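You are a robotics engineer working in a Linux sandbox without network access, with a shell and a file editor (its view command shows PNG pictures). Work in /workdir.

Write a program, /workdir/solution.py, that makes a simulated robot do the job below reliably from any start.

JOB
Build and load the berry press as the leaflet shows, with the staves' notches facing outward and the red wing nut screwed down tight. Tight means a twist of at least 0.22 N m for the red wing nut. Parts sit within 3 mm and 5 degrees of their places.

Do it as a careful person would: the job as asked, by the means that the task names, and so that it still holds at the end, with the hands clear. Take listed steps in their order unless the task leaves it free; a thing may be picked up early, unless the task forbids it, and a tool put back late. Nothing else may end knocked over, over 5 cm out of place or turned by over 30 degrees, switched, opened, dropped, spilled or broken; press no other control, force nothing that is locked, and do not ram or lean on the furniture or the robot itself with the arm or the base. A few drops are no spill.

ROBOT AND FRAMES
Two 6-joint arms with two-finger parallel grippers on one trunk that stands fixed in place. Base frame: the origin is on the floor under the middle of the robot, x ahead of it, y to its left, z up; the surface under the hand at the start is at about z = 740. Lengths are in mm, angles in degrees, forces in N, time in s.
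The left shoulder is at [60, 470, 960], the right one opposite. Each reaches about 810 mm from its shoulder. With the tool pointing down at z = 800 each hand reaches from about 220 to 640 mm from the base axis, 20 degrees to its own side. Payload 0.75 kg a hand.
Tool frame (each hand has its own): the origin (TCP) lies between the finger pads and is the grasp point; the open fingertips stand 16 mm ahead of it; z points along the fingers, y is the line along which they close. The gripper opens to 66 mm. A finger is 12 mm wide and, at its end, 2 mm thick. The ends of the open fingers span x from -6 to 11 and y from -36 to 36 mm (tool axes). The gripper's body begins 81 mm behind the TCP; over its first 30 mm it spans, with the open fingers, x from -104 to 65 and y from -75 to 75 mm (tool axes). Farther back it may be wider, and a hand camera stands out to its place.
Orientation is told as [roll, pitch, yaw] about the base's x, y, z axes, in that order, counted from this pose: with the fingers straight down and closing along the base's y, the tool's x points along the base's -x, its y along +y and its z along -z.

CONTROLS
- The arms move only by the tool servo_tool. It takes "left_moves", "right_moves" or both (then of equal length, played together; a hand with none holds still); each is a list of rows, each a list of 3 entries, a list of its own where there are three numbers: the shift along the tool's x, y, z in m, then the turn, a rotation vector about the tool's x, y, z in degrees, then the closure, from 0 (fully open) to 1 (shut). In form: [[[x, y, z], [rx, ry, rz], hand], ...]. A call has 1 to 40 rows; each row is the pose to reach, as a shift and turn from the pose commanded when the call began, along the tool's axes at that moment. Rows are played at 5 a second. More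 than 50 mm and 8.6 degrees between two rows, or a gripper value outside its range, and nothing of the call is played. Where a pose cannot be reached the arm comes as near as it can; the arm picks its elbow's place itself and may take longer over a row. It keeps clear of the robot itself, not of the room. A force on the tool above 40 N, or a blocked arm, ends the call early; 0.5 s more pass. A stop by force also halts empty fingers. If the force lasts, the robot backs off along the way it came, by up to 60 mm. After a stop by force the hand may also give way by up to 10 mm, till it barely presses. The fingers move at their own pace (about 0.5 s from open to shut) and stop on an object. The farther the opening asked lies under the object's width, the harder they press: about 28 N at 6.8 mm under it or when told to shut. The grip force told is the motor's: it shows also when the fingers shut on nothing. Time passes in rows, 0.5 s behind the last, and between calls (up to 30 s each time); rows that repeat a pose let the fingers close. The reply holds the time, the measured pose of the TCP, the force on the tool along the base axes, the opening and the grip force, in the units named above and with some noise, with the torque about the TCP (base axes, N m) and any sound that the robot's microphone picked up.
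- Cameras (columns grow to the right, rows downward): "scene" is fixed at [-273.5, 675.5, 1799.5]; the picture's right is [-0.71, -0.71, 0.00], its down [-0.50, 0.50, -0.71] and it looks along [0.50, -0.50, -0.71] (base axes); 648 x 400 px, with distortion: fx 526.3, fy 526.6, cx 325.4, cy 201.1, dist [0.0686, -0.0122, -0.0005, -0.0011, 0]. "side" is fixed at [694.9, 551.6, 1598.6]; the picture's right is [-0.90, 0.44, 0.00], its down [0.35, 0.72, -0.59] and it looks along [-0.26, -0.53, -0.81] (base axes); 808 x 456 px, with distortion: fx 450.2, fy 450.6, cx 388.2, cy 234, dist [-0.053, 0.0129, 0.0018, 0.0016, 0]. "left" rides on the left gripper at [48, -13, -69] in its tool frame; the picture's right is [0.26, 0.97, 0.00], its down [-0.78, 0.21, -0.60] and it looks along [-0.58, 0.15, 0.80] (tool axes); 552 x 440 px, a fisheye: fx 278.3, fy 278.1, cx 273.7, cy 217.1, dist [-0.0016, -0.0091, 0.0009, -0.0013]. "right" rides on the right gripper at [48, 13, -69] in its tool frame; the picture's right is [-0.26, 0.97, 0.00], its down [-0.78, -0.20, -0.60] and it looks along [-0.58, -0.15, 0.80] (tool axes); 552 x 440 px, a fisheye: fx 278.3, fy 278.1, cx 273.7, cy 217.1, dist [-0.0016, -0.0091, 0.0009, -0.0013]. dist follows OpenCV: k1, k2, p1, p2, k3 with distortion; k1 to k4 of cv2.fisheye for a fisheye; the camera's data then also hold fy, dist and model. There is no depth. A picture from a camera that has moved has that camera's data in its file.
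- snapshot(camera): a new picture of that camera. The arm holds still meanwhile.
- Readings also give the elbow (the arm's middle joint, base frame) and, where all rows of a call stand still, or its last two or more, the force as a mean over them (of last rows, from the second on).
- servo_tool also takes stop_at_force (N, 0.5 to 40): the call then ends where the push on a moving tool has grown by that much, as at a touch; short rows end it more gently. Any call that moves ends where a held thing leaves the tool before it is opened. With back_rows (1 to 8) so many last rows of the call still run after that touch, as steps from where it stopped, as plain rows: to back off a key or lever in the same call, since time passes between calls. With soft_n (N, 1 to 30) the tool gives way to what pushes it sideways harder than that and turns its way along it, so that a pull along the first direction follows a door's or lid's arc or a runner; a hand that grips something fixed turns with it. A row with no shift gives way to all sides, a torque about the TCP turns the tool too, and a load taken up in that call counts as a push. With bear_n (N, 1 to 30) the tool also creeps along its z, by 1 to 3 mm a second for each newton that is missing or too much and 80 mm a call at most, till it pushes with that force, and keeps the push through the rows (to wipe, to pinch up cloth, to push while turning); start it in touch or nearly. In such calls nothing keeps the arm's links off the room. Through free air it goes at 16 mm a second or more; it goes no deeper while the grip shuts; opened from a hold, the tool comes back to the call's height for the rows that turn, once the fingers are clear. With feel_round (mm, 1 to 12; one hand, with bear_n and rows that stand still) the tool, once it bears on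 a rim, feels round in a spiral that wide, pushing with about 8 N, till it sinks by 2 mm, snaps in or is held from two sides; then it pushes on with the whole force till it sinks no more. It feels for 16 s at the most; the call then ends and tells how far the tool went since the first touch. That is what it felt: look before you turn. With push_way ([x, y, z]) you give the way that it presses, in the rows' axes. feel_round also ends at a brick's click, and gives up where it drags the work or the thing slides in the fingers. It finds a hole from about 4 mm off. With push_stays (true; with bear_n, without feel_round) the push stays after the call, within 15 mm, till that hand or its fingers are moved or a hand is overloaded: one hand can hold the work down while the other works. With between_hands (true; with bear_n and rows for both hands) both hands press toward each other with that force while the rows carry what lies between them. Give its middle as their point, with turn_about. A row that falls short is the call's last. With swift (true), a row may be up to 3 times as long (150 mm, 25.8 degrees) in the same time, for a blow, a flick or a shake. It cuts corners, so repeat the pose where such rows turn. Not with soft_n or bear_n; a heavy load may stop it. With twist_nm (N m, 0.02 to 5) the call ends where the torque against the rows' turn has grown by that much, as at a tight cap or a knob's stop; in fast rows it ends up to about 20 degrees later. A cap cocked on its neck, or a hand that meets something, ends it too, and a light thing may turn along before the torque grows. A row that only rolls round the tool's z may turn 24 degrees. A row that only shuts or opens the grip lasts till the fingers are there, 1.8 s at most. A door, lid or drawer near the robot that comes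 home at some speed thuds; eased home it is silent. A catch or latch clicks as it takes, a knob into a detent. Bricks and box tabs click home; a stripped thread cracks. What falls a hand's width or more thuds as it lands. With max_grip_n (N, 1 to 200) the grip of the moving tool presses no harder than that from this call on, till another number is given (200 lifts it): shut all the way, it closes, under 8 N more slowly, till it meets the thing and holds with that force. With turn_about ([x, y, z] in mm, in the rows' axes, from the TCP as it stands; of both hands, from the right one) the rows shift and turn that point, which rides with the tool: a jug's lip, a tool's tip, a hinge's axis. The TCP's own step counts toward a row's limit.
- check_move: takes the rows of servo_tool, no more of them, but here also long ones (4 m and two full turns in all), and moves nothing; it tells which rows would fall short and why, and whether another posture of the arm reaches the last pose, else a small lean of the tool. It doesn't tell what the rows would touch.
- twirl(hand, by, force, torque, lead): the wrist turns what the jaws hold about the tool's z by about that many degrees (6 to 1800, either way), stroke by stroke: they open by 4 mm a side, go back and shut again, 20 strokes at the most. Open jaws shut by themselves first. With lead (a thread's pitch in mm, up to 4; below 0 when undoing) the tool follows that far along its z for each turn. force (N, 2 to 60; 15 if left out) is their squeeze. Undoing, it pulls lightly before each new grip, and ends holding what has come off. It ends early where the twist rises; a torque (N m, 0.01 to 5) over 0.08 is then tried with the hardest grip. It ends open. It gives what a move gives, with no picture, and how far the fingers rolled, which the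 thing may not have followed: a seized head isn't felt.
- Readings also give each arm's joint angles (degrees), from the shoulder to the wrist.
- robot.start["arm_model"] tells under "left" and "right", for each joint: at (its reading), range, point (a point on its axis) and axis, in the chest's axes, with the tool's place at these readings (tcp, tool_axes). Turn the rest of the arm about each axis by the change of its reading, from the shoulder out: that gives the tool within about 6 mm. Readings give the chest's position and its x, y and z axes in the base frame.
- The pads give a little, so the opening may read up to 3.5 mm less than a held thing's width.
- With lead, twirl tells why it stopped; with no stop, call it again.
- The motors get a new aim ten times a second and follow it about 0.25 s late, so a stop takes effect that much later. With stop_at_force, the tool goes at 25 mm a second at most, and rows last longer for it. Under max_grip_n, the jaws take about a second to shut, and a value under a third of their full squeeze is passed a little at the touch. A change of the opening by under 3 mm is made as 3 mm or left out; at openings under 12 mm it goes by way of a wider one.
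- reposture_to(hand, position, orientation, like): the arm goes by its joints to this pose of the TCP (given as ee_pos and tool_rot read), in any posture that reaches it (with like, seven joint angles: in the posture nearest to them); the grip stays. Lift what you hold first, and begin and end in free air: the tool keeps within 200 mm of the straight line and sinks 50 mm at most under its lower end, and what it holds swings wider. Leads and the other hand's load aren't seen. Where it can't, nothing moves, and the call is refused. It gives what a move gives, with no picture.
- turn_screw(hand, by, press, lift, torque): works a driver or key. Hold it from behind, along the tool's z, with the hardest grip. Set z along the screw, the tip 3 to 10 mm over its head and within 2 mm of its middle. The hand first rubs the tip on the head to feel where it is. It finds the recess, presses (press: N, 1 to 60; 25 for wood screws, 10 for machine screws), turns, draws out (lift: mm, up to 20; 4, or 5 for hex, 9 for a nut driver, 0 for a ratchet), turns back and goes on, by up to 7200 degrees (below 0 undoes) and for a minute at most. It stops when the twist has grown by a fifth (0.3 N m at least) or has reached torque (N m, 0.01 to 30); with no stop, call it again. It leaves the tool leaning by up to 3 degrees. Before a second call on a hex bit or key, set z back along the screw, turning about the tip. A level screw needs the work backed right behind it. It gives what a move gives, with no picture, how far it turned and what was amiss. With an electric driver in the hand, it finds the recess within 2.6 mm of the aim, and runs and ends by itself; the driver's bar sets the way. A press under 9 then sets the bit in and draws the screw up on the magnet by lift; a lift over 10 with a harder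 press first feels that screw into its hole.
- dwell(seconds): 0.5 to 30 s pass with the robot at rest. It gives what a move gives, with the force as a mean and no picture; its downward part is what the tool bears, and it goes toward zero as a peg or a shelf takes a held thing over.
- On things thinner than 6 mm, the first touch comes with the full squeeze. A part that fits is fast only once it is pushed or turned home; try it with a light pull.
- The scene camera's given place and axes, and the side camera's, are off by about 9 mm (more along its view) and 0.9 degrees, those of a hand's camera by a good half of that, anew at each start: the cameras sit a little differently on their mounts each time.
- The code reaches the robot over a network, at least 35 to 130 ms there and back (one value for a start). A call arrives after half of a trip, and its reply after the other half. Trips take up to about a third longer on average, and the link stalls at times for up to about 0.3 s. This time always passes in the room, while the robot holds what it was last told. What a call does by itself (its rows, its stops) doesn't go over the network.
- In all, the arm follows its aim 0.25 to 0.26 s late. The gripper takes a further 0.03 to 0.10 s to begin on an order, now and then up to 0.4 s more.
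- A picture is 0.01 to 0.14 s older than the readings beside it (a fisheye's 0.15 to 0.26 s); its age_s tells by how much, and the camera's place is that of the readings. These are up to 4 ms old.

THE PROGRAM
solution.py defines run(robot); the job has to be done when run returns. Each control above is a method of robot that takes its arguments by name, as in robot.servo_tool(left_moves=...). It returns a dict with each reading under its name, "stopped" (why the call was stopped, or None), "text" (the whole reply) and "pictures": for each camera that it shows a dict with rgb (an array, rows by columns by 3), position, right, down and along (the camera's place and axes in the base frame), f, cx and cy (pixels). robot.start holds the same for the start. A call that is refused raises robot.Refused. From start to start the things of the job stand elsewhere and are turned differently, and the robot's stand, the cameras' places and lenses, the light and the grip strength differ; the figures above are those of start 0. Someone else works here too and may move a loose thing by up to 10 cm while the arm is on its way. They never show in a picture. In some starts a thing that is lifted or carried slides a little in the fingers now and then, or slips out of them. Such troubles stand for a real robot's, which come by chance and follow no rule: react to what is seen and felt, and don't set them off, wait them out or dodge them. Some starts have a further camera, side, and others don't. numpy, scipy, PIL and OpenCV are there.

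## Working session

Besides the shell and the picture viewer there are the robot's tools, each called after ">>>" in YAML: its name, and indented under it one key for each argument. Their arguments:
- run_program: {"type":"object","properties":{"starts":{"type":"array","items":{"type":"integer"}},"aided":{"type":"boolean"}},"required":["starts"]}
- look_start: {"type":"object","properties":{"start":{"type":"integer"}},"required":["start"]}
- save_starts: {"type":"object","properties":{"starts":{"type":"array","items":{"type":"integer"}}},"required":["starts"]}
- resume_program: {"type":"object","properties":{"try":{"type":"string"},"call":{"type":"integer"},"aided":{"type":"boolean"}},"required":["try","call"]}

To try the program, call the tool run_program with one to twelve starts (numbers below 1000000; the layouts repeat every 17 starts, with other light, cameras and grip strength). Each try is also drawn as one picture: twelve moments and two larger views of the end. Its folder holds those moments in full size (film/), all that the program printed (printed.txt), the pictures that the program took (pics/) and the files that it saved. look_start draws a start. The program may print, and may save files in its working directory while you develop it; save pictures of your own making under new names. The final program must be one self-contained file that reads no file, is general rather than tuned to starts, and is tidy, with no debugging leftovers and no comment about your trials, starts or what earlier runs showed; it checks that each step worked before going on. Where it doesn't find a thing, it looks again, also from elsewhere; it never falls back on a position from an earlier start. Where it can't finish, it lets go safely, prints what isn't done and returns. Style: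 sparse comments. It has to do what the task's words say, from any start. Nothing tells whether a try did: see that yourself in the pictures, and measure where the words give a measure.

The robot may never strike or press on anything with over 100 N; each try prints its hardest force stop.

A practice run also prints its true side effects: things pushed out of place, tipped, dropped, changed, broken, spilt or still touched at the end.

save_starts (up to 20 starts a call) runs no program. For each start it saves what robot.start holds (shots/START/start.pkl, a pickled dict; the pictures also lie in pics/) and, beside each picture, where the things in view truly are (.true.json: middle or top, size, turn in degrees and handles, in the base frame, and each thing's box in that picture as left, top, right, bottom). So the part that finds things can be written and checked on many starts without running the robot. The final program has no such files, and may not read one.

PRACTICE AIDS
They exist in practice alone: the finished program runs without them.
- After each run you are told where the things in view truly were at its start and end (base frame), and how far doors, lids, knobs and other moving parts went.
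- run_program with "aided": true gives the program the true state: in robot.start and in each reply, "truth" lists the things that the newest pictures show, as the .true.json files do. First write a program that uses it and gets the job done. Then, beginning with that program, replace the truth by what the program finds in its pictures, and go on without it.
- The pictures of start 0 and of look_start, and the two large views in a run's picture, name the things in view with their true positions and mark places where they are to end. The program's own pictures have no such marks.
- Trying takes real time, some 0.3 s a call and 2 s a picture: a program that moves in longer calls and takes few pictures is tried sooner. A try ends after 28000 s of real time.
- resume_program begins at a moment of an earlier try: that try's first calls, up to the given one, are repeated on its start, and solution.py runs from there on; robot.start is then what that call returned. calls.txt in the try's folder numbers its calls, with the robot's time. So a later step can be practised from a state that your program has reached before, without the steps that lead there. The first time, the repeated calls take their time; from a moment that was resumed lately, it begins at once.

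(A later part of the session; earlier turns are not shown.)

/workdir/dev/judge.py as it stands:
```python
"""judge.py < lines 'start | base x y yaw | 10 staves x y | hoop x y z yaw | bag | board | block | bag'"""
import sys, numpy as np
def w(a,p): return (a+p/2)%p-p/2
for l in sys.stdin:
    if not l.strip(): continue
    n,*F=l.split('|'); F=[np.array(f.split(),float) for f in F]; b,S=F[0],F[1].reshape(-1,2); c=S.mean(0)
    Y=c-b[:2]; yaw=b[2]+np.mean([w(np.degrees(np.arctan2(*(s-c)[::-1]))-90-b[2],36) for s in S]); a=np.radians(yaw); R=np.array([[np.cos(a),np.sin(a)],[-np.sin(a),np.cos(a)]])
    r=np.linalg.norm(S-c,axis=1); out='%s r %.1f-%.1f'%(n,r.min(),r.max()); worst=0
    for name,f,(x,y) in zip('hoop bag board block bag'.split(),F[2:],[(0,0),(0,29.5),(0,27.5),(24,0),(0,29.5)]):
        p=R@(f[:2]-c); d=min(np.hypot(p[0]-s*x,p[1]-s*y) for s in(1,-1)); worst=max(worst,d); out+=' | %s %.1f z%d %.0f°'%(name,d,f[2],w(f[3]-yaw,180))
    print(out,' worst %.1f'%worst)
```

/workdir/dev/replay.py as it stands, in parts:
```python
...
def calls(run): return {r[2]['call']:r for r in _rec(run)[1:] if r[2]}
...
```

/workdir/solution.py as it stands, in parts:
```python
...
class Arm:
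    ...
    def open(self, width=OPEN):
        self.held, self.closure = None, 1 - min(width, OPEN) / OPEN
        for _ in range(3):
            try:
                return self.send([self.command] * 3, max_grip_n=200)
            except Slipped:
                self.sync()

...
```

View /workdir/tmp/a.png

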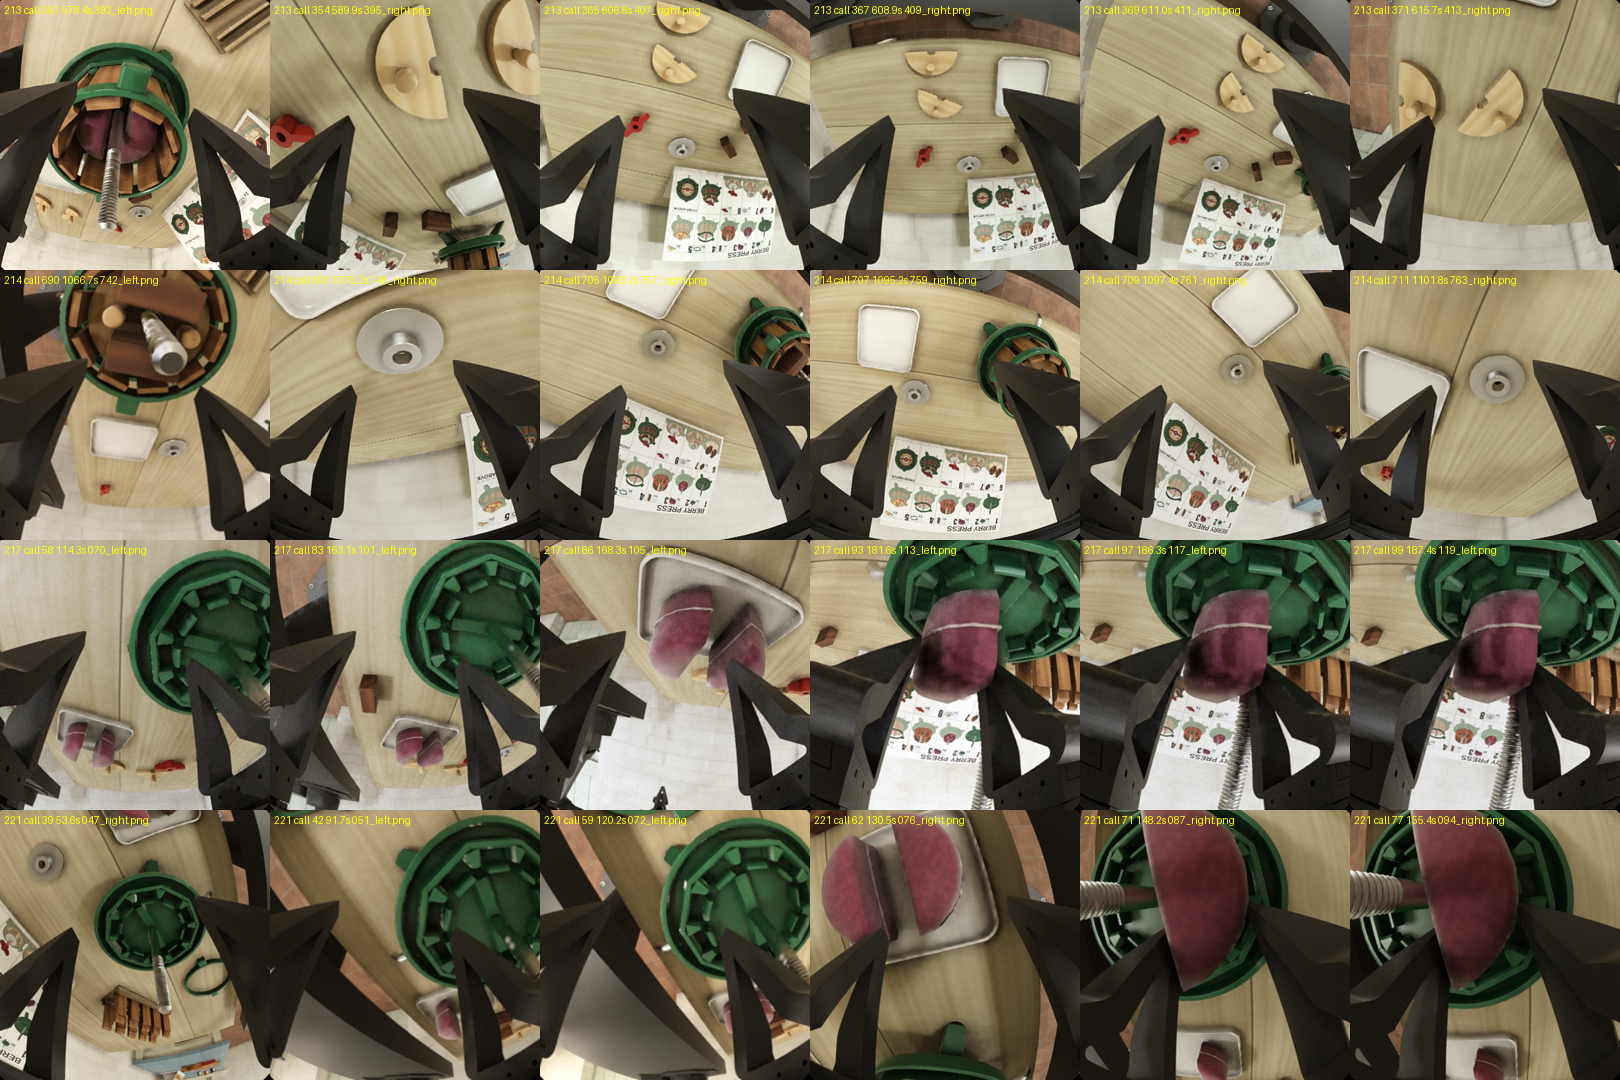

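>>> run_program:
  starts: [222,223,224,225,226,227,228,500003,700001,900007]

```text
start 222: the program ran to its end; ended at 1568 s after 915 calls; force stops 0; side effects: none; picture: runs/039_start222/film.png
truly, at the start (base frame, mm): press base middle [545.0, 54.0, 848.0], turned -100.0 degrees; oak stave middle [613.0, 442.0, 795.0], turned -110.0 degrees; oak stave middle [598.0, 400.0, 795.0], turned -110.0 degrees; oak stave middle [583.0, 359.0, 795.0], turned -110.0 degrees; oak stave middle [569.0, 317.0, 795.0], turned -110.0 degrees; oak stave middle [554.0, 276.0, 795.0], turned -110.0 degrees; oak stave middle [669.0, 421.0, 795.0], turned -110.0 degrees; oak stave middle [655.0, 380.0, 795.0], turned -110.0 degrees; oak stave middle [640.0, 339.0, 795.0], turned -110.0 degrees; oak stave middle [625.0, 297.0, 795.0], turned -110.0 degrees; oak stave middle [610.0, 256.0, 795.0], turned -110.0 degrees; green hoop middle [414.0, 346.0, 748.0], turned 104.0 degrees; pulp bag middle [446.0, -154.0, 775.0], turned -82.0 degrees; half board middle [366.0, -307.0, 760.0], turned -89.0 degrees; press block middle [603.0, -326.0, 758.0], turned 108.0 degrees; pulp bag middle [377.0, -164.0, 775.0], turned 98.0 degrees
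truly, at the end (base frame, mm): press base middle [400.0, 133.0, 848.0], turned -99.0 degrees; oak stave middle [364.0, 176.0, 837.0], turned -135.0 degrees; oak stave middle [346.0, 141.0, 837.0], turned -100.0 degrees; oak stave middle [437.0, 188.0, 837.0], turned 153.0 degrees; oak stave middle [399.0, 194.0, 837.0], turned -171.0 degrees; oak stave middle [352.0, 103.0, 837.0], turned -63.0 degrees; oak stave middle [380.0, 76.0, 837.0], turned -27.0 degrees; oak stave middle [464.0, 160.0, 837.0], turned 117.0 degrees; oak stave middle [418.0, 70.0, 837.0], turned 9.0 degrees; oak stave middle [471.0, 122.0, 837.0], turned 81.0 degrees; oak stave middle [453.0, 87.0, 837.0], turned 45.0 degrees; green hoop middle [408.0, 132.0, 875.0], turned 81.0 degrees; pulp bag middle [379.0, 135.0, 821.0], turned 80.0 degrees; half board middle [436.0, 127.0, 872.0], turned -100.0 degrees; press block middle [412.0, 155.0, 884.0], turned -99.0 degrees; pulp bag middle [437.0, 125.0, 821.0], turned -99.0 degrees
The press is built and screwed down.

start 223: the program ran to its end; ended at 1355 s after 849 calls; force stops 1, the hardest at 40 N; side effects: none; picture: runs/039_start223/film.png
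truly, at the start (base frame, mm): press base middle [453.0, 164.0, 848.0], turned -84.0 degrees; oak stave middle [494.0, 549.0, 795.0], turned -91.0 degrees; oak stave middle [493.0, 505.0, 795.0], turned -91.0 degrees; oak stave middle [492.0, 461.0, 795.0], turned -91.0 degrees; oak stave middle [491.0, 417.0, 795.0], turned -91.0 degrees; oak stave middle [490.0, 373.0, 795.0], turned -91.0 degrees; oak stave middle [554.0, 548.0, 795.0], turned -91.0 degrees; oak stave middle [553.0, 504.0, 795.0], turned -91.0 degrees; oak stave middle [552.0, 460.0, 795.0], turned -91.0 degrees; oak stave middle [551.0, 416.0, 795.0], turned -91.0 degrees; oak stave middle [550.0, 372.0, 795.0], turned -91.0 degrees; green hoop middle [336.0, 445.0, 748.0], turned -89.0 degrees; pulp bag middle [336.0, -64.0, 775.0], turned -104.0 degrees; half board middle [371.0, -217.0, 760.0], turned -83.0 degrees; press block middle [484.0, 3.0, 758.0], turned 132.0 degrees; pulp bag middle [268.0, -47.0, 775.0], turned 76.0 degrees
truly, at the end (base frame, mm): press base middle [429.0, 181.0, 848.0], turned -84.0 degrees; oak stave middle [492.0, 151.0, 837.0], turned 61.0 degrees; oak stave middle [484.0, 225.0, 837.0], turned 133.0 degrees; oak stave middle [412.0, 239.0, 837.0], turned -156.0 degrees; oak stave middle [392.0, 140.0, 837.0], turned -48.0 degrees; oak stave middle [463.0, 124.0, 837.0], turned 24.0 degrees; oak stave middle [500.0, 189.0, 837.0], turned 96.0 degrees; oak stave middle [450.0, 243.0, 837.0], turned 169.0 degrees; oak stave middle [383.0, 213.0, 837.0], turned -120.0 degrees; oak stave middle [375.0, 175.0, 837.0], turned -83.0 degrees; oak stave middle [425.0, 121.0, 837.0], turned -11.0 degrees; green hoop middle [438.0, 182.0, 875.0], turned -83.0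 degrees; pulp bag middle [466.0, 186.0, 821.0], turned -83.0 degrees; half board middle [466.0, 185.0, 872.0], turned -84.0 degrees; press block middle [441.0, 157.0, 884.0], turned 96.0 degrees; pulp bag middle [407.0, 177.0, 821.0], turned 96.0 degrees
The press is built and screwed down.

start 224: the program ran to its end; ended at 1540 s after 916 calls; force stops 0; side effects: none; picture: runs/039_start224/film.png
truly, at the start (base frame, mm): press base middle [378.0, -57.0, 848.0], turned -89.0 degrees; oak stave middle [531.0, 282.0, 795.0], turned -90.0 degrees; oak stave middle [531.0, 238.0, 795.0], turned -90.0 degrees; oak stave middle [531.0, 194.0, 795.0], turned -90.0 degrees; oak stave middle [531.0, 150.0, 795.0], turned -90.0 degrees; oak stave middle [531.0, 106.0, 795.0], turned -90.0 degrees; oak stave middle [591.0, 282.0, 795.0], turned -90.0 degrees; oak stave middle [591.0, 238.0, 795.0], turned -90.0 degrees; oak stave middle [591.0, 194.0, 795.0], turned -90.0 degrees; oak stave middle [591.0, 150.0, 795.0], turned -90.0 degrees; oak stave middle [591.0, 106.0, 795.0], turned -90.0 degrees; green hoop middle [372.0, 237.0, 748.0], turned -99.0 degrees; pulp bag middle [423.0, -265.0, 775.0], turned -85.0 degrees; half board middle [264.0, -538.0, 760.0], turned 87.0 degrees; press block middle [590.0, -11.0, 758.0], turned 23.0 degrees; pulp bag middle [353.0, -271.0, 775.0], turned 95.0 degrees
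truly, at the end (base frame, mm): press base middle [307.0, 35.0, 848.0], turned -89.0 degrees; oak stave middle [336.0, -22.0, 838.0], turned 19.0 degrees; oak stave middle [367.0, 0.0, 837.0], turned 56.0 degrees; oak stave middle [297.0, -24.0, 837.0], turned -17.0 degrees; oak stave middle [265.0, -3.0, 837.0], turned -53.0 degrees; oak stave middle [252.0, 34.0, 837.0], turned -88.0 degrees; oak stave middle [378.0, 37.0, 837.0], turned 92.0 degrees; oak stave middle [365.0, 74.0, 837.0], turned 127.0 degrees; oak stave middle [333.0, 96.0, 837.0], turned 164.0 degrees; oak stave middle [263.0, 71.0, 837.0], turned -125.0 degrees; oak stave middle [294.0, 95.0, 837.0], turned -161.0 degrees; green hoop middle [315.0, 35.0, 875.0], turned 91.0 degrees; pulp bag middle [285.0, 34.0, 821.0], turned 92.0 degrees; half board middle [288.0, 34.0, 872.0], turned 91.0 degrees; press block middle [315.0, 60.0, 884.0], turned 92.0 degrees; pulp bag middle [345.0, 36.0, 821.0], turned -89.0 degrees
The press is built and screwed down.

start 225: the program ran to its end; ended at 1317 s after 830 calls; force stops 0; side effects: none; picture: runs/039_start225/film.png
truly, at the start (base frame, mm): press base middle [475.0, 123.0, 848.0], turned -82.0 degrees; oak stave middle [488.0, 487.0, 795.0], turned -75.0 degrees; oak stave middle [499.0, 445.0, 795.0], turned -75.0 degrees; oak stave middle [511.0, 402.0, 795.0], turned -75.0 degrees; oak stave middle [522.0, 360.0, 795.0], turned -75.0 degrees; oak stave middle [533.0, 317.0, 795.0], turned -75.0 degrees; oak stave middle [546.0, 503.0, 795.0], turned -75.0 degrees; oak stave middle [557.0, 460.0, 795.0], turned -75.0 degrees; oak stave middle [568.0, 418.0, 795.0], turned -75.0 degrees; oak stave middle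 [580.0, 375.0, 795.0], turned -75.0 degrees; oak stave middle [591.0, 333.0, 795.0], turned -75.0 degrees; green hoop middle [347.0, 362.0, 748.0], turned -93.0 degrees; pulp bag middle [401.0, -84.0, 775.0], turned -80.0 degrees; half board middle [383.0, -263.0, 760.0], turned 153.0 degrees; press block middle [551.0, -87.0, 758.0], turned 150.0 degrees; pulp bag middle [332.0, -97.0, 775.0], turned 100.0 degrees
truly, at the end (base frame, mm): press base middle [420.0, 163.0, 848.0], turned -83.0 degrees; oak stave middle [474.0, 207.0, 837.0], turned 133.0 degrees; oak stave middle [401.0, 221.0, 837.0], turned -155.0 degrees; oak stave middle [366.0, 155.0, 837.0], turned -83.0 degrees; oak stave middle [455.0, 107.0, 837.0], turned 26.0 degrees; oak stave middle [484.0, 134.0, 837.0], turned 61.0 degrees; oak stave middle [491.0, 172.0, 837.0], turned 97.0 degrees; oak stave middle [440.0, 225.0, 837.0], turned 169.0 degrees; oak stave middle [373.0, 194.0, 837.0], turned -118.0 degrees; oak stave middle [383.0, 120.0, 837.0], turned -47.0 degrees; oak stave middle [417.0, 102.0, 837.0], turned -11.0 degrees; green hoop middle [427.0, 164.0, 875.0], turned -83.0 degrees; half board middle [457.0, 167.0, 872.0], turned -83.0 degrees; press block middle [432.0, 139.0, 884.0], turned 98.0 degrees; pulp bag middle [399.0, 161.0, 821.0], turned 98.0 degrees; half board middle [400.0, 160.0, 872.0], turned 97.0 degrees
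The press is built and screwed down.

start 226: the program ran to its end; ended at 1549 s after 908 calls; force stops 0; side effects: none; picture: runs/039_start226/film.png
truly, at the start (base frame, mm): press base middle [369.0, 162.0, 848.0], turned -94.0 degrees; oak stave middle [454.0, 512.0, 795.0], turned -86.0 degrees; oak stave middle [457.0, 468.0, 795.0], turned -86.0 degrees; oak stave middle [460.0, 424.0, 795.0], turned -86.0 degrees; oak stave middle [463.0, 380.0, 795.0], turned -86.0 degrees; oak stave middle [467.0, 336.0, 795.0], turned -86.0 degrees; oak stave middle [514.0, 516.0, 795.0], turned -86.0 degrees; oak stave middle [517.0, 472.0, 795.0], turned -86.0 degrees; oak stave middle [520.0, 429.0, 795.0], turned -86.0 degrees; oak stave middle [523.0, 385.0, 795.0], turned -86.0 degrees; oak stave middle [527.0, 341.0, 795.0], turned -86.0 degrees; green hoop middle [336.0, 388.0, 748.0], turned 88.0 degrees; pulp bag middle [349.0, -34.0, 775.0], turned -85.0 degrees; half board middle [244.0, -195.0, 760.0], turned -78.0 degrees; press block middle [508.0, -83.0, 758.0], turned 112.0 degrees; pulp bag middle [279.0, -39.0, 775.0], turned 95.0 degrees
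truly, at the end (base frame, mm): press base middle [369.0, 162.0, 848.0], turned -94.0 degrees; oak stave middle [440.0, 156.0, 837.0], turned 86.0 degrees; oak stave middle [362.0, 222.0, 837.0], turned -167.0 degrees; oak stave middle [314.0, 165.0, 837.0], turned -94.0 degrees; oak stave middle [354.0, 103.0, 837.0], turned -22.0 degrees; oak stave middle [425.0, 121.0, 837.0], turned 50.0 degrees; oak stave middle [430.0, 195.0, 837.0], turned 122.0 degrees; oak stave middle [400.0, 219.0, 837.0], turned 159.0 degrees; oak stave middle [329.0, 201.0, 837.0], turned -130.0 degrees; oak stave middle [324.0, 128.0, 837.0], turned -58.0 degrees; oak stave middle [392.0, 100.0, 837.0], turned 14.0 degrees; green hoop middle [377.0, 160.0, 875.0], turned 86.0 degrees; pulp bag middle [408.0, 158.0, 821.0], turned -92.0 degrees; half board middle [352.0, 161.0, 872.0], turned 86.0 degrees; press block middle [379.0, 185.0, 884.0], turned -94.0 degrees; pulp bag middle [348.0, 164.0, 821.0], turned 87.0 degrees
The press is built and screwed down.

start 227: the program ran to its end; ended at 1427 s after 835 calls; force stops 0; side effects: none; picture: runs/039_start227/film.png
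truly, at the start (base frame, mm): press base middle [411.0, 52.0, 848.0], turned -108.0 degrees; oak stave middle [501.0, 445.0, 795.0], turned -94.0 degrees; oak stave middle [498.0, 401.0, 795.0], turned -94.0 degrees; oak stave middle [496.0, 358.0, 795.0], turned -94.0 degrees; oak stave middle [493.0, 314.0, 795.0], turned -94.0 degrees; oak stave middle [490.0, 270.0, 795.0], turned -94.0 degrees; oak stave middle [561.0, 442.0, 795.0], turned -94.0 degrees; oak stave middle [558.0, 398.0, 795.0], turned -94.0 degrees; oak stave middle [555.0, 354.0, 795.0], turned -94.0 degrees; oak stave middle [553.0, 310.0, 795.0], turned -94.0 degrees; oak stave middle [550.0, 266.0, 795.0], turned -94.0 degrees; green hoop middle [351.0, 320.0, 748.0], turned -107.0 degrees; pulp bag middle [337.0, -167.0, 775.0], turned -87.0 degrees; half board middle [494.0, -262.0, 760.0], turned -176.0 degrees; press block middle [496.0, -126.0, 758.0], turned -130.0 degrees; pulp bag middle [267.0, -171.0, 775.0], turned 93.0 degrees
truly, at the end (base frame, mm): press base middle [361.0, 99.0, 848.0], turned -106.0 degrees; oak stave middle [430.0, 79.0, 837.0], turned 74.0 degrees; oak stave middle [368.0, 160.0, 837.0], turned -178.0 degrees; oak stave middle [309.0, 115.0, 837.0], turned -106.0 degrees; oak stave middle [334.0, 45.0, 837.0], turned -34.0 degrees; oak stave middle [408.0, 47.0, 837.0], turned 38.0 degrees; oak stave middle [428.0, 118.0, 837.0], turned 110.0 degrees; oak stave middle [405.0, 148.0, 837.0], turned 146.0 degrees; oak stave middle [331.0, 147.0, 837.0], turned -143.0 degrees; oak stave middle [311.0, 76.0, 837.0], turned -71.0 degrees; oak stave middle [371.0, 34.0, 837.0], turned 0.0 degrees; green hoop middle [370.0, 98.0, 875.0], turned -106.0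 degrees; pulp bag middle [341.0, 105.0, 821.0], turned 72.0 degrees; half board middle [399.0, 89.0, 872.0], turned -104.0 degrees; press block middle [363.0, 73.0, 884.0], turned -107.0 degrees; pulp bag middle [399.0, 87.0, 821.0], turned -104.0 degrees
The press is built and screwed down.

start 228: the program ran to its end; ended at 1221 s after 726 calls; force stops 0; side effects: none; picture: runs/039_start228/film.png
truly, at the start (base frame, mm): press base middle [329.0, -51.0, 848.0], turned -78.0 degrees; oak stave middle [448.0, 342.0, 795.0], turned -92.0 degrees; oak stave middle [446.0, 298.0, 795.0], turned -92.0 degrees; oak stave middle [445.0, 254.0, 795.0], turned -92.0 degrees; oak stave middle [443.0, 210.0, 795.0], turned -92.0 degrees; oak stave middle [441.0, 166.0, 795.0], turned -92.0 degrees; oak stave middle [508.0, 339.0, 795.0], turned -92.0 degrees; oak stave middle [506.0, 295.0, 795.0], turned -92.0 degrees; oak stave middle [505.0, 251.0, 795.0], turned -92.0 degrees; oak stave middle [503.0, 207.0, 795.0], turned -92.0 degrees; oak stave middle [501.0, 163.0, 795.0], turned -92.0 degrees; green hoop middle [252.0, 192.0, 748.0], turned -77.0 degrees; pulp bag middle [294.0, -299.0, 775.0], turned -107.0 degrees; half board middle [421.0, -509.0, 760.0], turned -7.0 degrees; press block middle [531.0, -9.0, 758.0], turned 172.0 degrees; pulp bag middle [227.0, -279.0, 775.0], turned 73.0 degrees
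truly, at the end (base frame, mm): press base middle [291.0, 39.0, 848.0], turned -79.0 degrees; oak stave middle [343.0, 86.0, 837.0], turned 136.0 degrees; oak stave middle [269.0, 95.0, 837.0], turned -151.0 degrees; oak stave middle [238.0, 29.0, 837.0], turned -79.0 degrees; oak stave middle [291.0, -22.0, 837.0], turned -7.0 degrees; oak stave middle [329.0, -15.0, 837.0], turned 29.0 degrees; oak stave middle [361.0, 52.0, 837.0], turned 100.0 degrees; oak stave middle [308.0, 103.0, 837.0], turned 174.0 degrees; oak stave middle [242.0, 67.0, 837.0], turned -115.0 degrees; oak stave middle [256.0, -6.0, 837.0], turned -43.0 degrees; oak stave middle [357.0, 14.0, 837.0], turned 65.0 degrees; green hoop middle [299.0, 41.0, 875.0], turned -80.0 degrees; pulp bag middle [328.0, 44.0, 821.0], turned -79.0 degrees; half board middle [326.0, 46.0, 872.0], turned -79.0 degrees; press block middle [295.0, 62.0, 884.0], turned 100.0 degrees; pulp bag middle [269.0, 36.0, 821.0], turned 101.0 degrees
The press is built and screwed down.

start 500003: the program ran to its end; ended at 1347 s after 813 calls; force stops 0; side effects: none; picture: runs/039_start500003/film.png
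truly, at the start (base frame, mm): press base middle [341.0, -31.0, 848.0], turned -89.0 degrees; oak stave middle [484.0, 341.0, 795.0], turned -122.0 degrees; oak stave middle [461.0, 304.0, 795.0], turned -122.0 degrees; oak stave middle [437.0, 266.0, 795.0], turned -122.0 degrees; oak stave middle [414.0, 229.0, 795.0], turned -122.0 degrees; oak stave middle [391.0, 191.0, 795.0], turned -122.0 degrees; oak stave middle [535.0, 310.0, 795.0], turned -122.0 degrees; oak stave middle [512.0, 272.0, 795.0], turned -122.0 degrees; oak stave middle [489.0, 235.0, 795.0], turned -122.0 degrees; oak stave middle [466.0, 197.0, 795.0], turned -122.0 degrees; oak stave middle [442.0, 160.0, 795.0], turned -122.0 degrees; green hoop middle [247.0, 248.0, 748.0], turned -104.0 degrees; pulp bag middle [299.0, -260.0, 775.0], turned -93.0 degrees; half board middle [238.0, -477.0, 760.0], turned -73.0 degrees; press block middle [443.0, -427.0, 758.0], turned 111.0 degrees; pulp bag middle [229.0, -256.0, 775.0], turned 87.0 degrees
truly, at the end (base frame, mm): press base middle [292.0, 40.0, 848.0], turned -88.0 degrees; oak stave middle [321.0, -19.0, 837.0], turned 20.0 degrees; oak stave middle [351.0, 79.0, 837.0], turned 127.0 degrees; oak stave middle [279.0, 100.0, 837.0], turned -161.0 degrees; oak stave middle [251.0, 2.0, 837.0], turned -52.0 degrees; oak stave middle [352.0, 5.0, 837.0], turned 56.0 degrees; oak stave middle [364.0, 42.0, 837.0], turned 92.0 degrees; oak stave middle [318.0, 101.0, 837.0], turned 164.0 degrees; oak stave middle [249.0, 76.0, 837.0], turned -124.0 degrees; oak stave middle [237.0, 38.0, 837.0], turned -89.0 degrees; oak stave middle [283.0, -20.0, 837.0], turned -16.0 degrees; green hoop middle [299.0, 41.0, 875.0], turned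 -88.0 degrees; pulp bag middle [331.0, 42.0, 821.0], turned -87.0 degrees; half board middle [328.0, 41.0, 872.0], turned -89.0 degrees; press block middle [300.0, 15.0, 884.0], turned -89.0 degrees; pulp bag middle [270.0, 40.0, 821.0], turned 92.0 degrees
The press is built and screwed down.

start 700001: the program ran to its end; ended at 1508 s after 943 calls; force stops 0; side effects: none; picture: runs/039_start700001/film.png
truly, at the start (base frame, mm): press base middle [463.0, 122.0, 848.0], turned 97.0 degrees; oak stave middle [568.0, 492.0, 795.0], turned -116.0 degrees; oak stave middle [549.0, 453.0, 795.0], turned -116.0 degrees; oak stave middle [529.0, 413.0, 795.0], turned -116.0 degrees; oak stave middle [510.0, 374.0, 795.0], turned -116.0 degrees; oak stave middle [490.0, 334.0, 795.0], turned -116.0 degrees; oak stave middle [622.0, 466.0, 795.0], turned -116.0 degrees; oak stave middle [603.0, 426.0, 795.0], turned -116.0 degrees; oak stave middle [583.0, 387.0, 795.0], turned -116.0 degrees; oak stave middle [564.0, 347.0, 795.0], turned -116.0 degrees; oak stave middle [544.0, 308.0, 795.0], turned -116.0 degrees; green hoop middle [353.0, 364.0, 748.0], turned -83.0 degrees; pulp bag middle [374.0, -89.0, 775.0], turned -86.0 degrees; half board middle [286.0, -304.0, 760.0], turned -91.0 degrees; press block middle [461.0, -55.0, 758.0], turned -143.0 degrees; pulp bag middle [304.0, -94.0, 775.0], turned 94.0 degrees
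truly, at the end (base frame, mm): press base middle [434.0, 146.0, 848.0], turned 96.0 degrees; oak stave middle [452.0, 88.0, 837.0], turned 24.0 degrees; oak stave middle [489.0, 153.0, 838.0], turned 96.0 degrees; oak stave middle [472.0, 188.0, 837.0], turned 133.0 degrees; oak stave middle [439.0, 208.0, 837.0], turned 169.0 degrees; oak stave middle [481.0, 114.0, 838.0], turned 60.0 degrees; oak stave middle [371.0, 177.0, 837.0], turned -119.0 degrees; oak stave middle [400.0, 203.0, 837.0], turned -156.0 degrees; oak stave middle [364.0, 138.0, 837.0], turned -83.0 degrees; oak stave middle [380.0, 103.0, 837.0], turned -48.0 degrees; oak stave middle [413.0, 84.0, 837.0], turned -12.0 degrees; green hoop middle [427.0, 145.0, 875.0], turned -84.0 degrees; pulp bag middle [455.0, 150.0, 821.0], turned -83.0 degrees; half board middle [455.0, 148.0, 872.0], turned -83.0 degrees; press block middle [429.0, 120.0, 884.0], turned -85.0 degrees; pulp bag middle [396.0, 143.0, 821.0], turned 96.0 degrees
The press is built and screwed down.

start 900007: the program ran to its end; ended at 1339 s after 826 calls; force stops 0; side effects: none; picture: runs/039_start900007/film.png
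truly, at the start (base frame, mm): press base middle [415.0, -19.0, 848.0], turned -96.0 degrees; oak stave middle [541.0, 371.0, 795.0], turned -110.0 degrees; oak stave middle [526.0, 329.0, 795.0], turned -110.0 degrees; oak stave middle [511.0, 288.0, 795.0], turned -110.0 degrees; oak stave middle [497.0, 247.0, 795.0], turned -110.0 degrees; oak stave middle [482.0, 205.0, 795.0], turned -110.0 degrees; oak stave middle [598.0, 351.0, 795.0], turned -110.0 degrees; oak stave middle [583.0, 309.0, 795.0], turned -110.0 degrees; oak stave middle [568.0, 268.0, 795.0], turned -110.0 degrees; oak stave middle [553.0, 226.0, 795.0], turned -110.0 degrees; oak stave middle [538.0, 185.0, 795.0], turned -110.0 degrees; green hoop middle [361.0, 201.0, 748.0], turned -89.0 degrees; pulp bag middle [404.0, -219.0, 775.0], turned -92.0 degrees; half board middle [505.0, -501.0, 760.0], turned 159.0 degrees; press block middle [628.0, -226.0, 758.0], turned -2.0 degrees; pulp bag middle [334.0, -216.0, 775.0], turned 88.0 degrees
truly, at the end (base frame, mm): press base middle [348.0, 89.0, 848.0], turned -96.0 degrees; oak stave middle [418.0, 82.0, 837.0], turned 84.0 degrees; oak stave middle [410.0, 120.0, 837.0], turned 120.0 degrees; oak stave middle [330.0, 31.0, 837.0], turned -24.0 degrees; oak stave middle [369.0, 27.0, 837.0], turned 12.0 degrees; oak stave middle [402.0, 47.0, 837.0], turned 48.0 degrees; oak stave middle [382.0, 145.0, 837.0], turned 156.0 degrees; oak stave middle [343.0, 150.0, 837.0], turned -168.0 degrees; oak stave middle [293.0, 95.0, 837.0], turned -95.0 degrees; oak stave middle [302.0, 57.0, 837.0], turned -60.0 degrees; oak stave middle [309.0, 131.0, 837.0], turned -132.0 degrees; green hoop middle [356.0, 89.0, 875.0], turned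 -97.0 degrees; pulp bag middle [327.0, 92.0, 821.0], turned 84.0 degrees; half board middle [328.0, 92.0, 872.0], turned 84.0 degrees; press block middle [352.0, 65.0, 884.0], turned 83.0 degrees; pulp bag middle [383.0, 85.0, 821.0], turned -96.0 degrees
The press is built and screwed down.
```

```bash
cd /workdir; cmp solution.py tmp/final_v1.py && echo same; cat > tmp/j39.txt <<'E'
222|400 133 -99|364 176 346 141 437 188 399 194 352 103 380 76 464 160 418 70 471 122 453 87|408 132 875 81|379 135 821 80|436 127 872 -100|412 155 884 -99|437 125 821 -99
223|429 181 -84|492 151 484 225 412 239 392 140 463 124 500 189 450 243 383 213 375 175 425 121|438 182 875 -83|466 186 821 -83|466 185 872 -84|441 157 884 96|407 177 821 96
224|307 35 -89|336 -22 367 0 297 -24 265 -3 252 34 378 37 365 74 333 96 263 71 294 95|315 35 875 91|285 34 821 92|288 34 872 91|315 60 884 92|345 36 821 -89
225|420 163 -83|474 207 401 221 366 155 455 107 484 134 491 172 440 225 373 194 383 120 417 102|427 164 875 -83|399 161 821 98|457 167 872 -83|432 139 884 98|399 161 821 98
225b|420 163 -83|474 207 401 221 366 155 455 107 484 134 491 172 440 225 373 194 383 120 417 102|427 164 875 -83|399 161 821 98|400 160 872 97|432 139 884 98|399 161 821 98
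226|369 162 -94|440 156 362 222 314 165 354 103 425 121 430 195 400 219 329 201 324 128 392 100|377 160 875 86|408 158 821 -92|352 161 872 86|379 185 884 -94|348 164 821 87
227|361 99 -106|430 79 368 160 309 115 334 45 408 47 428 118 405 148 331 147 311 76 371 34|370 98 875 -106|341 105 821 72|399 89 872 -104|363 73 884 -107|399 87 821 -104
228|291 39 -79|343 86 269 95 238 29 291 -22 329 -15 361 52 308 103 242 67 256 -6 357 14|299 41 875 -80|328 44 821 -79|326 46 872 -79|295 62 884 100|269 36 821 101
500003|292 40 -88|321 -19 351 79 279 100 251 2 352 5 364 42 318 101 249 76 237 38 283 -20|299 41 875 -88|331 42 821 -87|328 41 872 -89|300 15 884 -89|270 40 821 92
700001|434 146 96|452 88 489 153 472 188 439 208 481 114 371 177 400 203 364 138 380 103 413 84|427 145 875 -84|455 150 821 -83|455 148 872 -83|429 120 884 -85|396 143 821 96
900007|348 89 -96|418 82 410 120 330 31 369 27 402 47 382 145 343 150 293 95 302 57 309 131|356 89 875 -97|327 92 821 84|328 92 872 84|352 65 884 83|383 85 821 -96
E
python3 dev/judge.py < tmp/j39.txt
python3 - <<'E'
import glob,re
from PIL import Image, ImageDraw
ims=[]
for d in sorted(glob.glob('runs/039_start*')):
    s=d.split('start')[1]
    L=[l.split() for l in open(d+'/calls.txt')]
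    rp=[(int(l[0]),float(l[1])) for l in L if l[-1]=='reposture_to']
    print(s,'reposture',[f'{n}@{t:.0f}' for n,t in rp[2:]], 'end',L[-1][1])
    p=sorted(glob.glob(d+'/pics/*.png'),key=lambda f:int(re.findall(r'(\d+)_\w+\.png',f)[0]))[-1]
    im=Image.open(p).convert('RGB').crop((116,40,436,360)); ImageDraw.Draw(im).text((4,4),s+' '+p.split('/')[-1],fill='yellow'); ims.append(im)
M=Image.new('RGB',(320*5,320*2))
for i,im in enumerate(ims): M.paste(im,(320*(i%5),320*(i//5)))
M.save('tmp/a.png')
E
```

```text
same
222 r 62.4-63.3 | hoop 0.5 z875 -0° | bag 1.3 z821 -1° | board 0.6 z872 -1° | block 0.4 z884 -0° | bag 2.2 z821 -0°  worst 2.2
223 r 62.0-63.3 | hoop 0.4 z875 1° | bag 1.2 z821 1° | board 1.1 z872 -0° | block 1.4 z884 -0° | bag 2.2 z821 -0°  worst 2.2
224 r 61.5-63.3 | hoop 0.8 z875 -1° | bag 1.1 z821 0° | board 1.2 z872 -1° | block 0.7 z884 0° | bag 0.8 z821 -1°  worst 1.2
225 r 62.4-63.5 | hoop 1.4 z875 -1° | bag 1.2 z821 0° | board 1.4 z872 -1° | block 1.0 z884 0° | bag 1.2 z821 0°  worst 1.4
225b r 62.4-63.5 | hoop 1.4 z875 -1° | bag 1.2 z821 0° | board 1.1 z872 -1° | block 1.0 z884 0° | bag 1.2 z821 0°  worst 1.4
226 r 62.4-63.2 | hoop 1.0 z875 -0° | bag 1.9 z821 2° | board 3.1 z872 -0° | block 0.4 z884 -0° | bag 1.1 z821 1°  worst 3.1
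227 r 62.1-63.2 | hoop 1.2 z875 0° | bag 0.3 z821 -2° | board 3.1 z872 2° | block 0.9 z884 -1° | bag 2.0 z821 2°  worst 3.1
228 r 62.4-63.5 | hoop 0.8 z875 -1° | bag 1.8 z821 0° | board 0.7 z872 0° | block 1.9 z884 -1° | bag 1.8 z821 0°  worst 1.9
500003 r 62.5-63.6 | hoop 1.6 z875 0° | bag 1.3 z821 1° | board 0.2 z872 -1° | block 1.8 z884 -1° | bag 1.1 z821 0°  worst 1.8
700001 r 62.5-63.7 | hoop 1.1 z875 -0° | bag 1.2 z821 1° | board 1.7 z872 1° | block 1.8 z884 -1° | bag 1.1 z821 -0°  worst 1.8
900007 r 62.1-63.2 | hoop 0.5 z875 -1° | bag 0.7 z821 0° | board 0.7 z872 0° | block 1.3 z884 -1° | bag 2.2 z821 0°  worst 2.2
222 reposture ['900@1544', '911@1560'] end 1567.6
223 reposture ['54@112', '97@179', '833@1332', '845@1348'] end 1355.2
224 reposture ['411@721', '899@1513', '912@1532'] end 1539.7
225 reposture ['815@1294', '826@1310'] end 1316.9
226 reposture ['594@1001', '623@1049', '893@1524', '904@1541'] end 1548.6
227 reposture ['545@900', '818@1399', '831@1419'] end 1427.2
228 reposture ['711@1197', '722@1213'] end 1221.0
500003 reposture ['794@1317', '809@1339'] end 1346.8
700001 reposture ['928@1485', '939@1500'] end 1507.5
900007 reposture ['809@1315', '822@1332'] end 1339.1
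```

View /workdir/tmp/a.png

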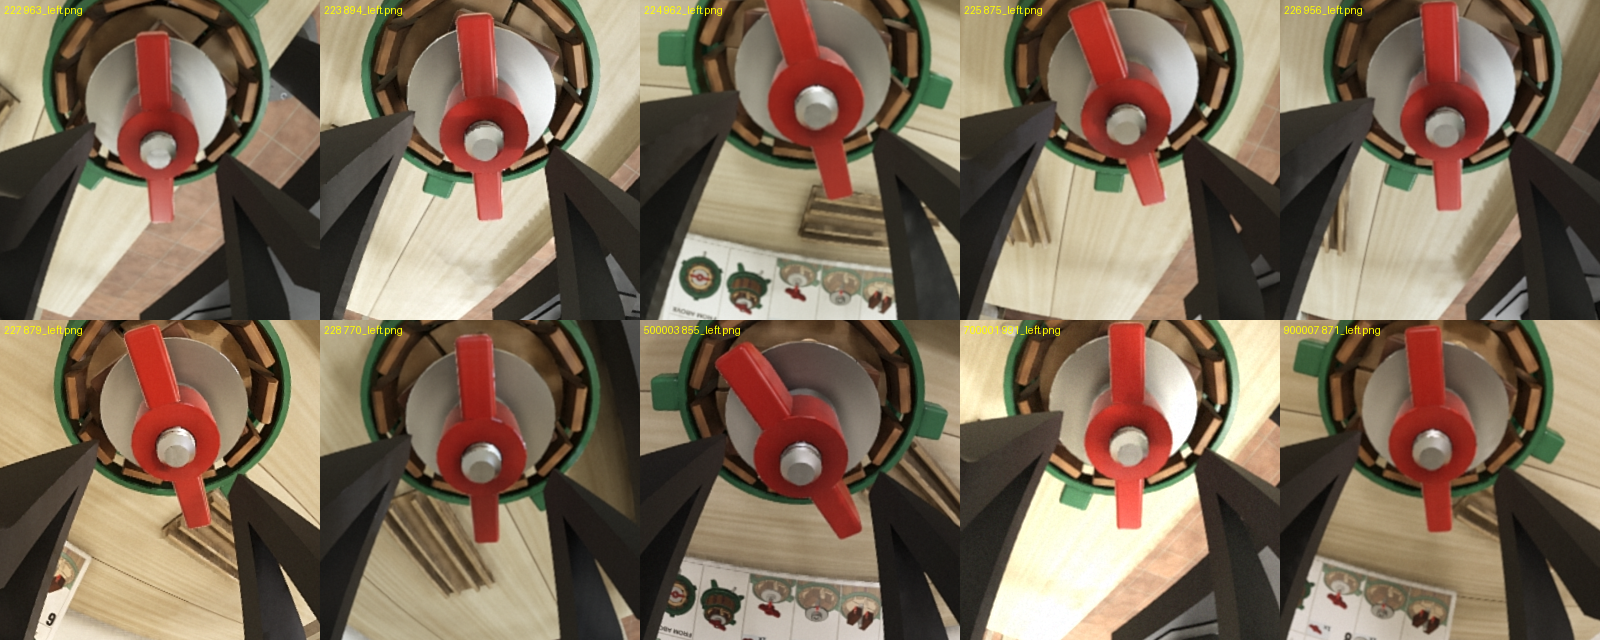

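```bash
cd /workdir; cat > dev/fp3.py <<'E'
"""fp3.py RUN cols size call0 call1 [every]: montage of a final run's pictures"""
import sys,glob,re
from PIL import Image, ImageDraw
d=glob.glob('/workdir/runs/'+sys.argv[1]+'*')[0]; cols,size,c0,c1=map(int,sys.argv[2:6]); ev=int(sys.argv[6]) if len(sys.argv)>6 else 1
L=[l.split() for l in open(d+'/calls.txt')]; snaps=[l for l in L if l[-1]=='snapshot']
P=[p for p in sorted(glob.glob(d+'/pics/*.png'),key=lambda f:int(re.findall(r'(\d+)_\w+\.png',f)[0])) if not p.split('/')[-1].startswith('000')][-len(snaps):]
ims=[]
for l,p in [(l,p) for l,p in zip(snaps,P) if c0<=int(l[0])<=c1][::ev]:
    im=Image.open(p).convert('RGB').crop((86,0,466,380)).resize((size,size)); ImageDraw.Draw(im).text((4,4),f'{l[0]} {l[1]}s '+p.split('/')[-1][:-4],fill='cyan'); ims.append(im)
M=Image.new('RGB',(size*cols,size*-(-len(ims)//cols)))
for i,im in enumerate(ims): M.paste(im,(size*(i%cols),size*(i//cols)))
M.save('/workdir/tmp/a.png'); print(len(ims))
E
python3 dev/fp3.py 039_start227 7 230 440 650
```

```text
40
```

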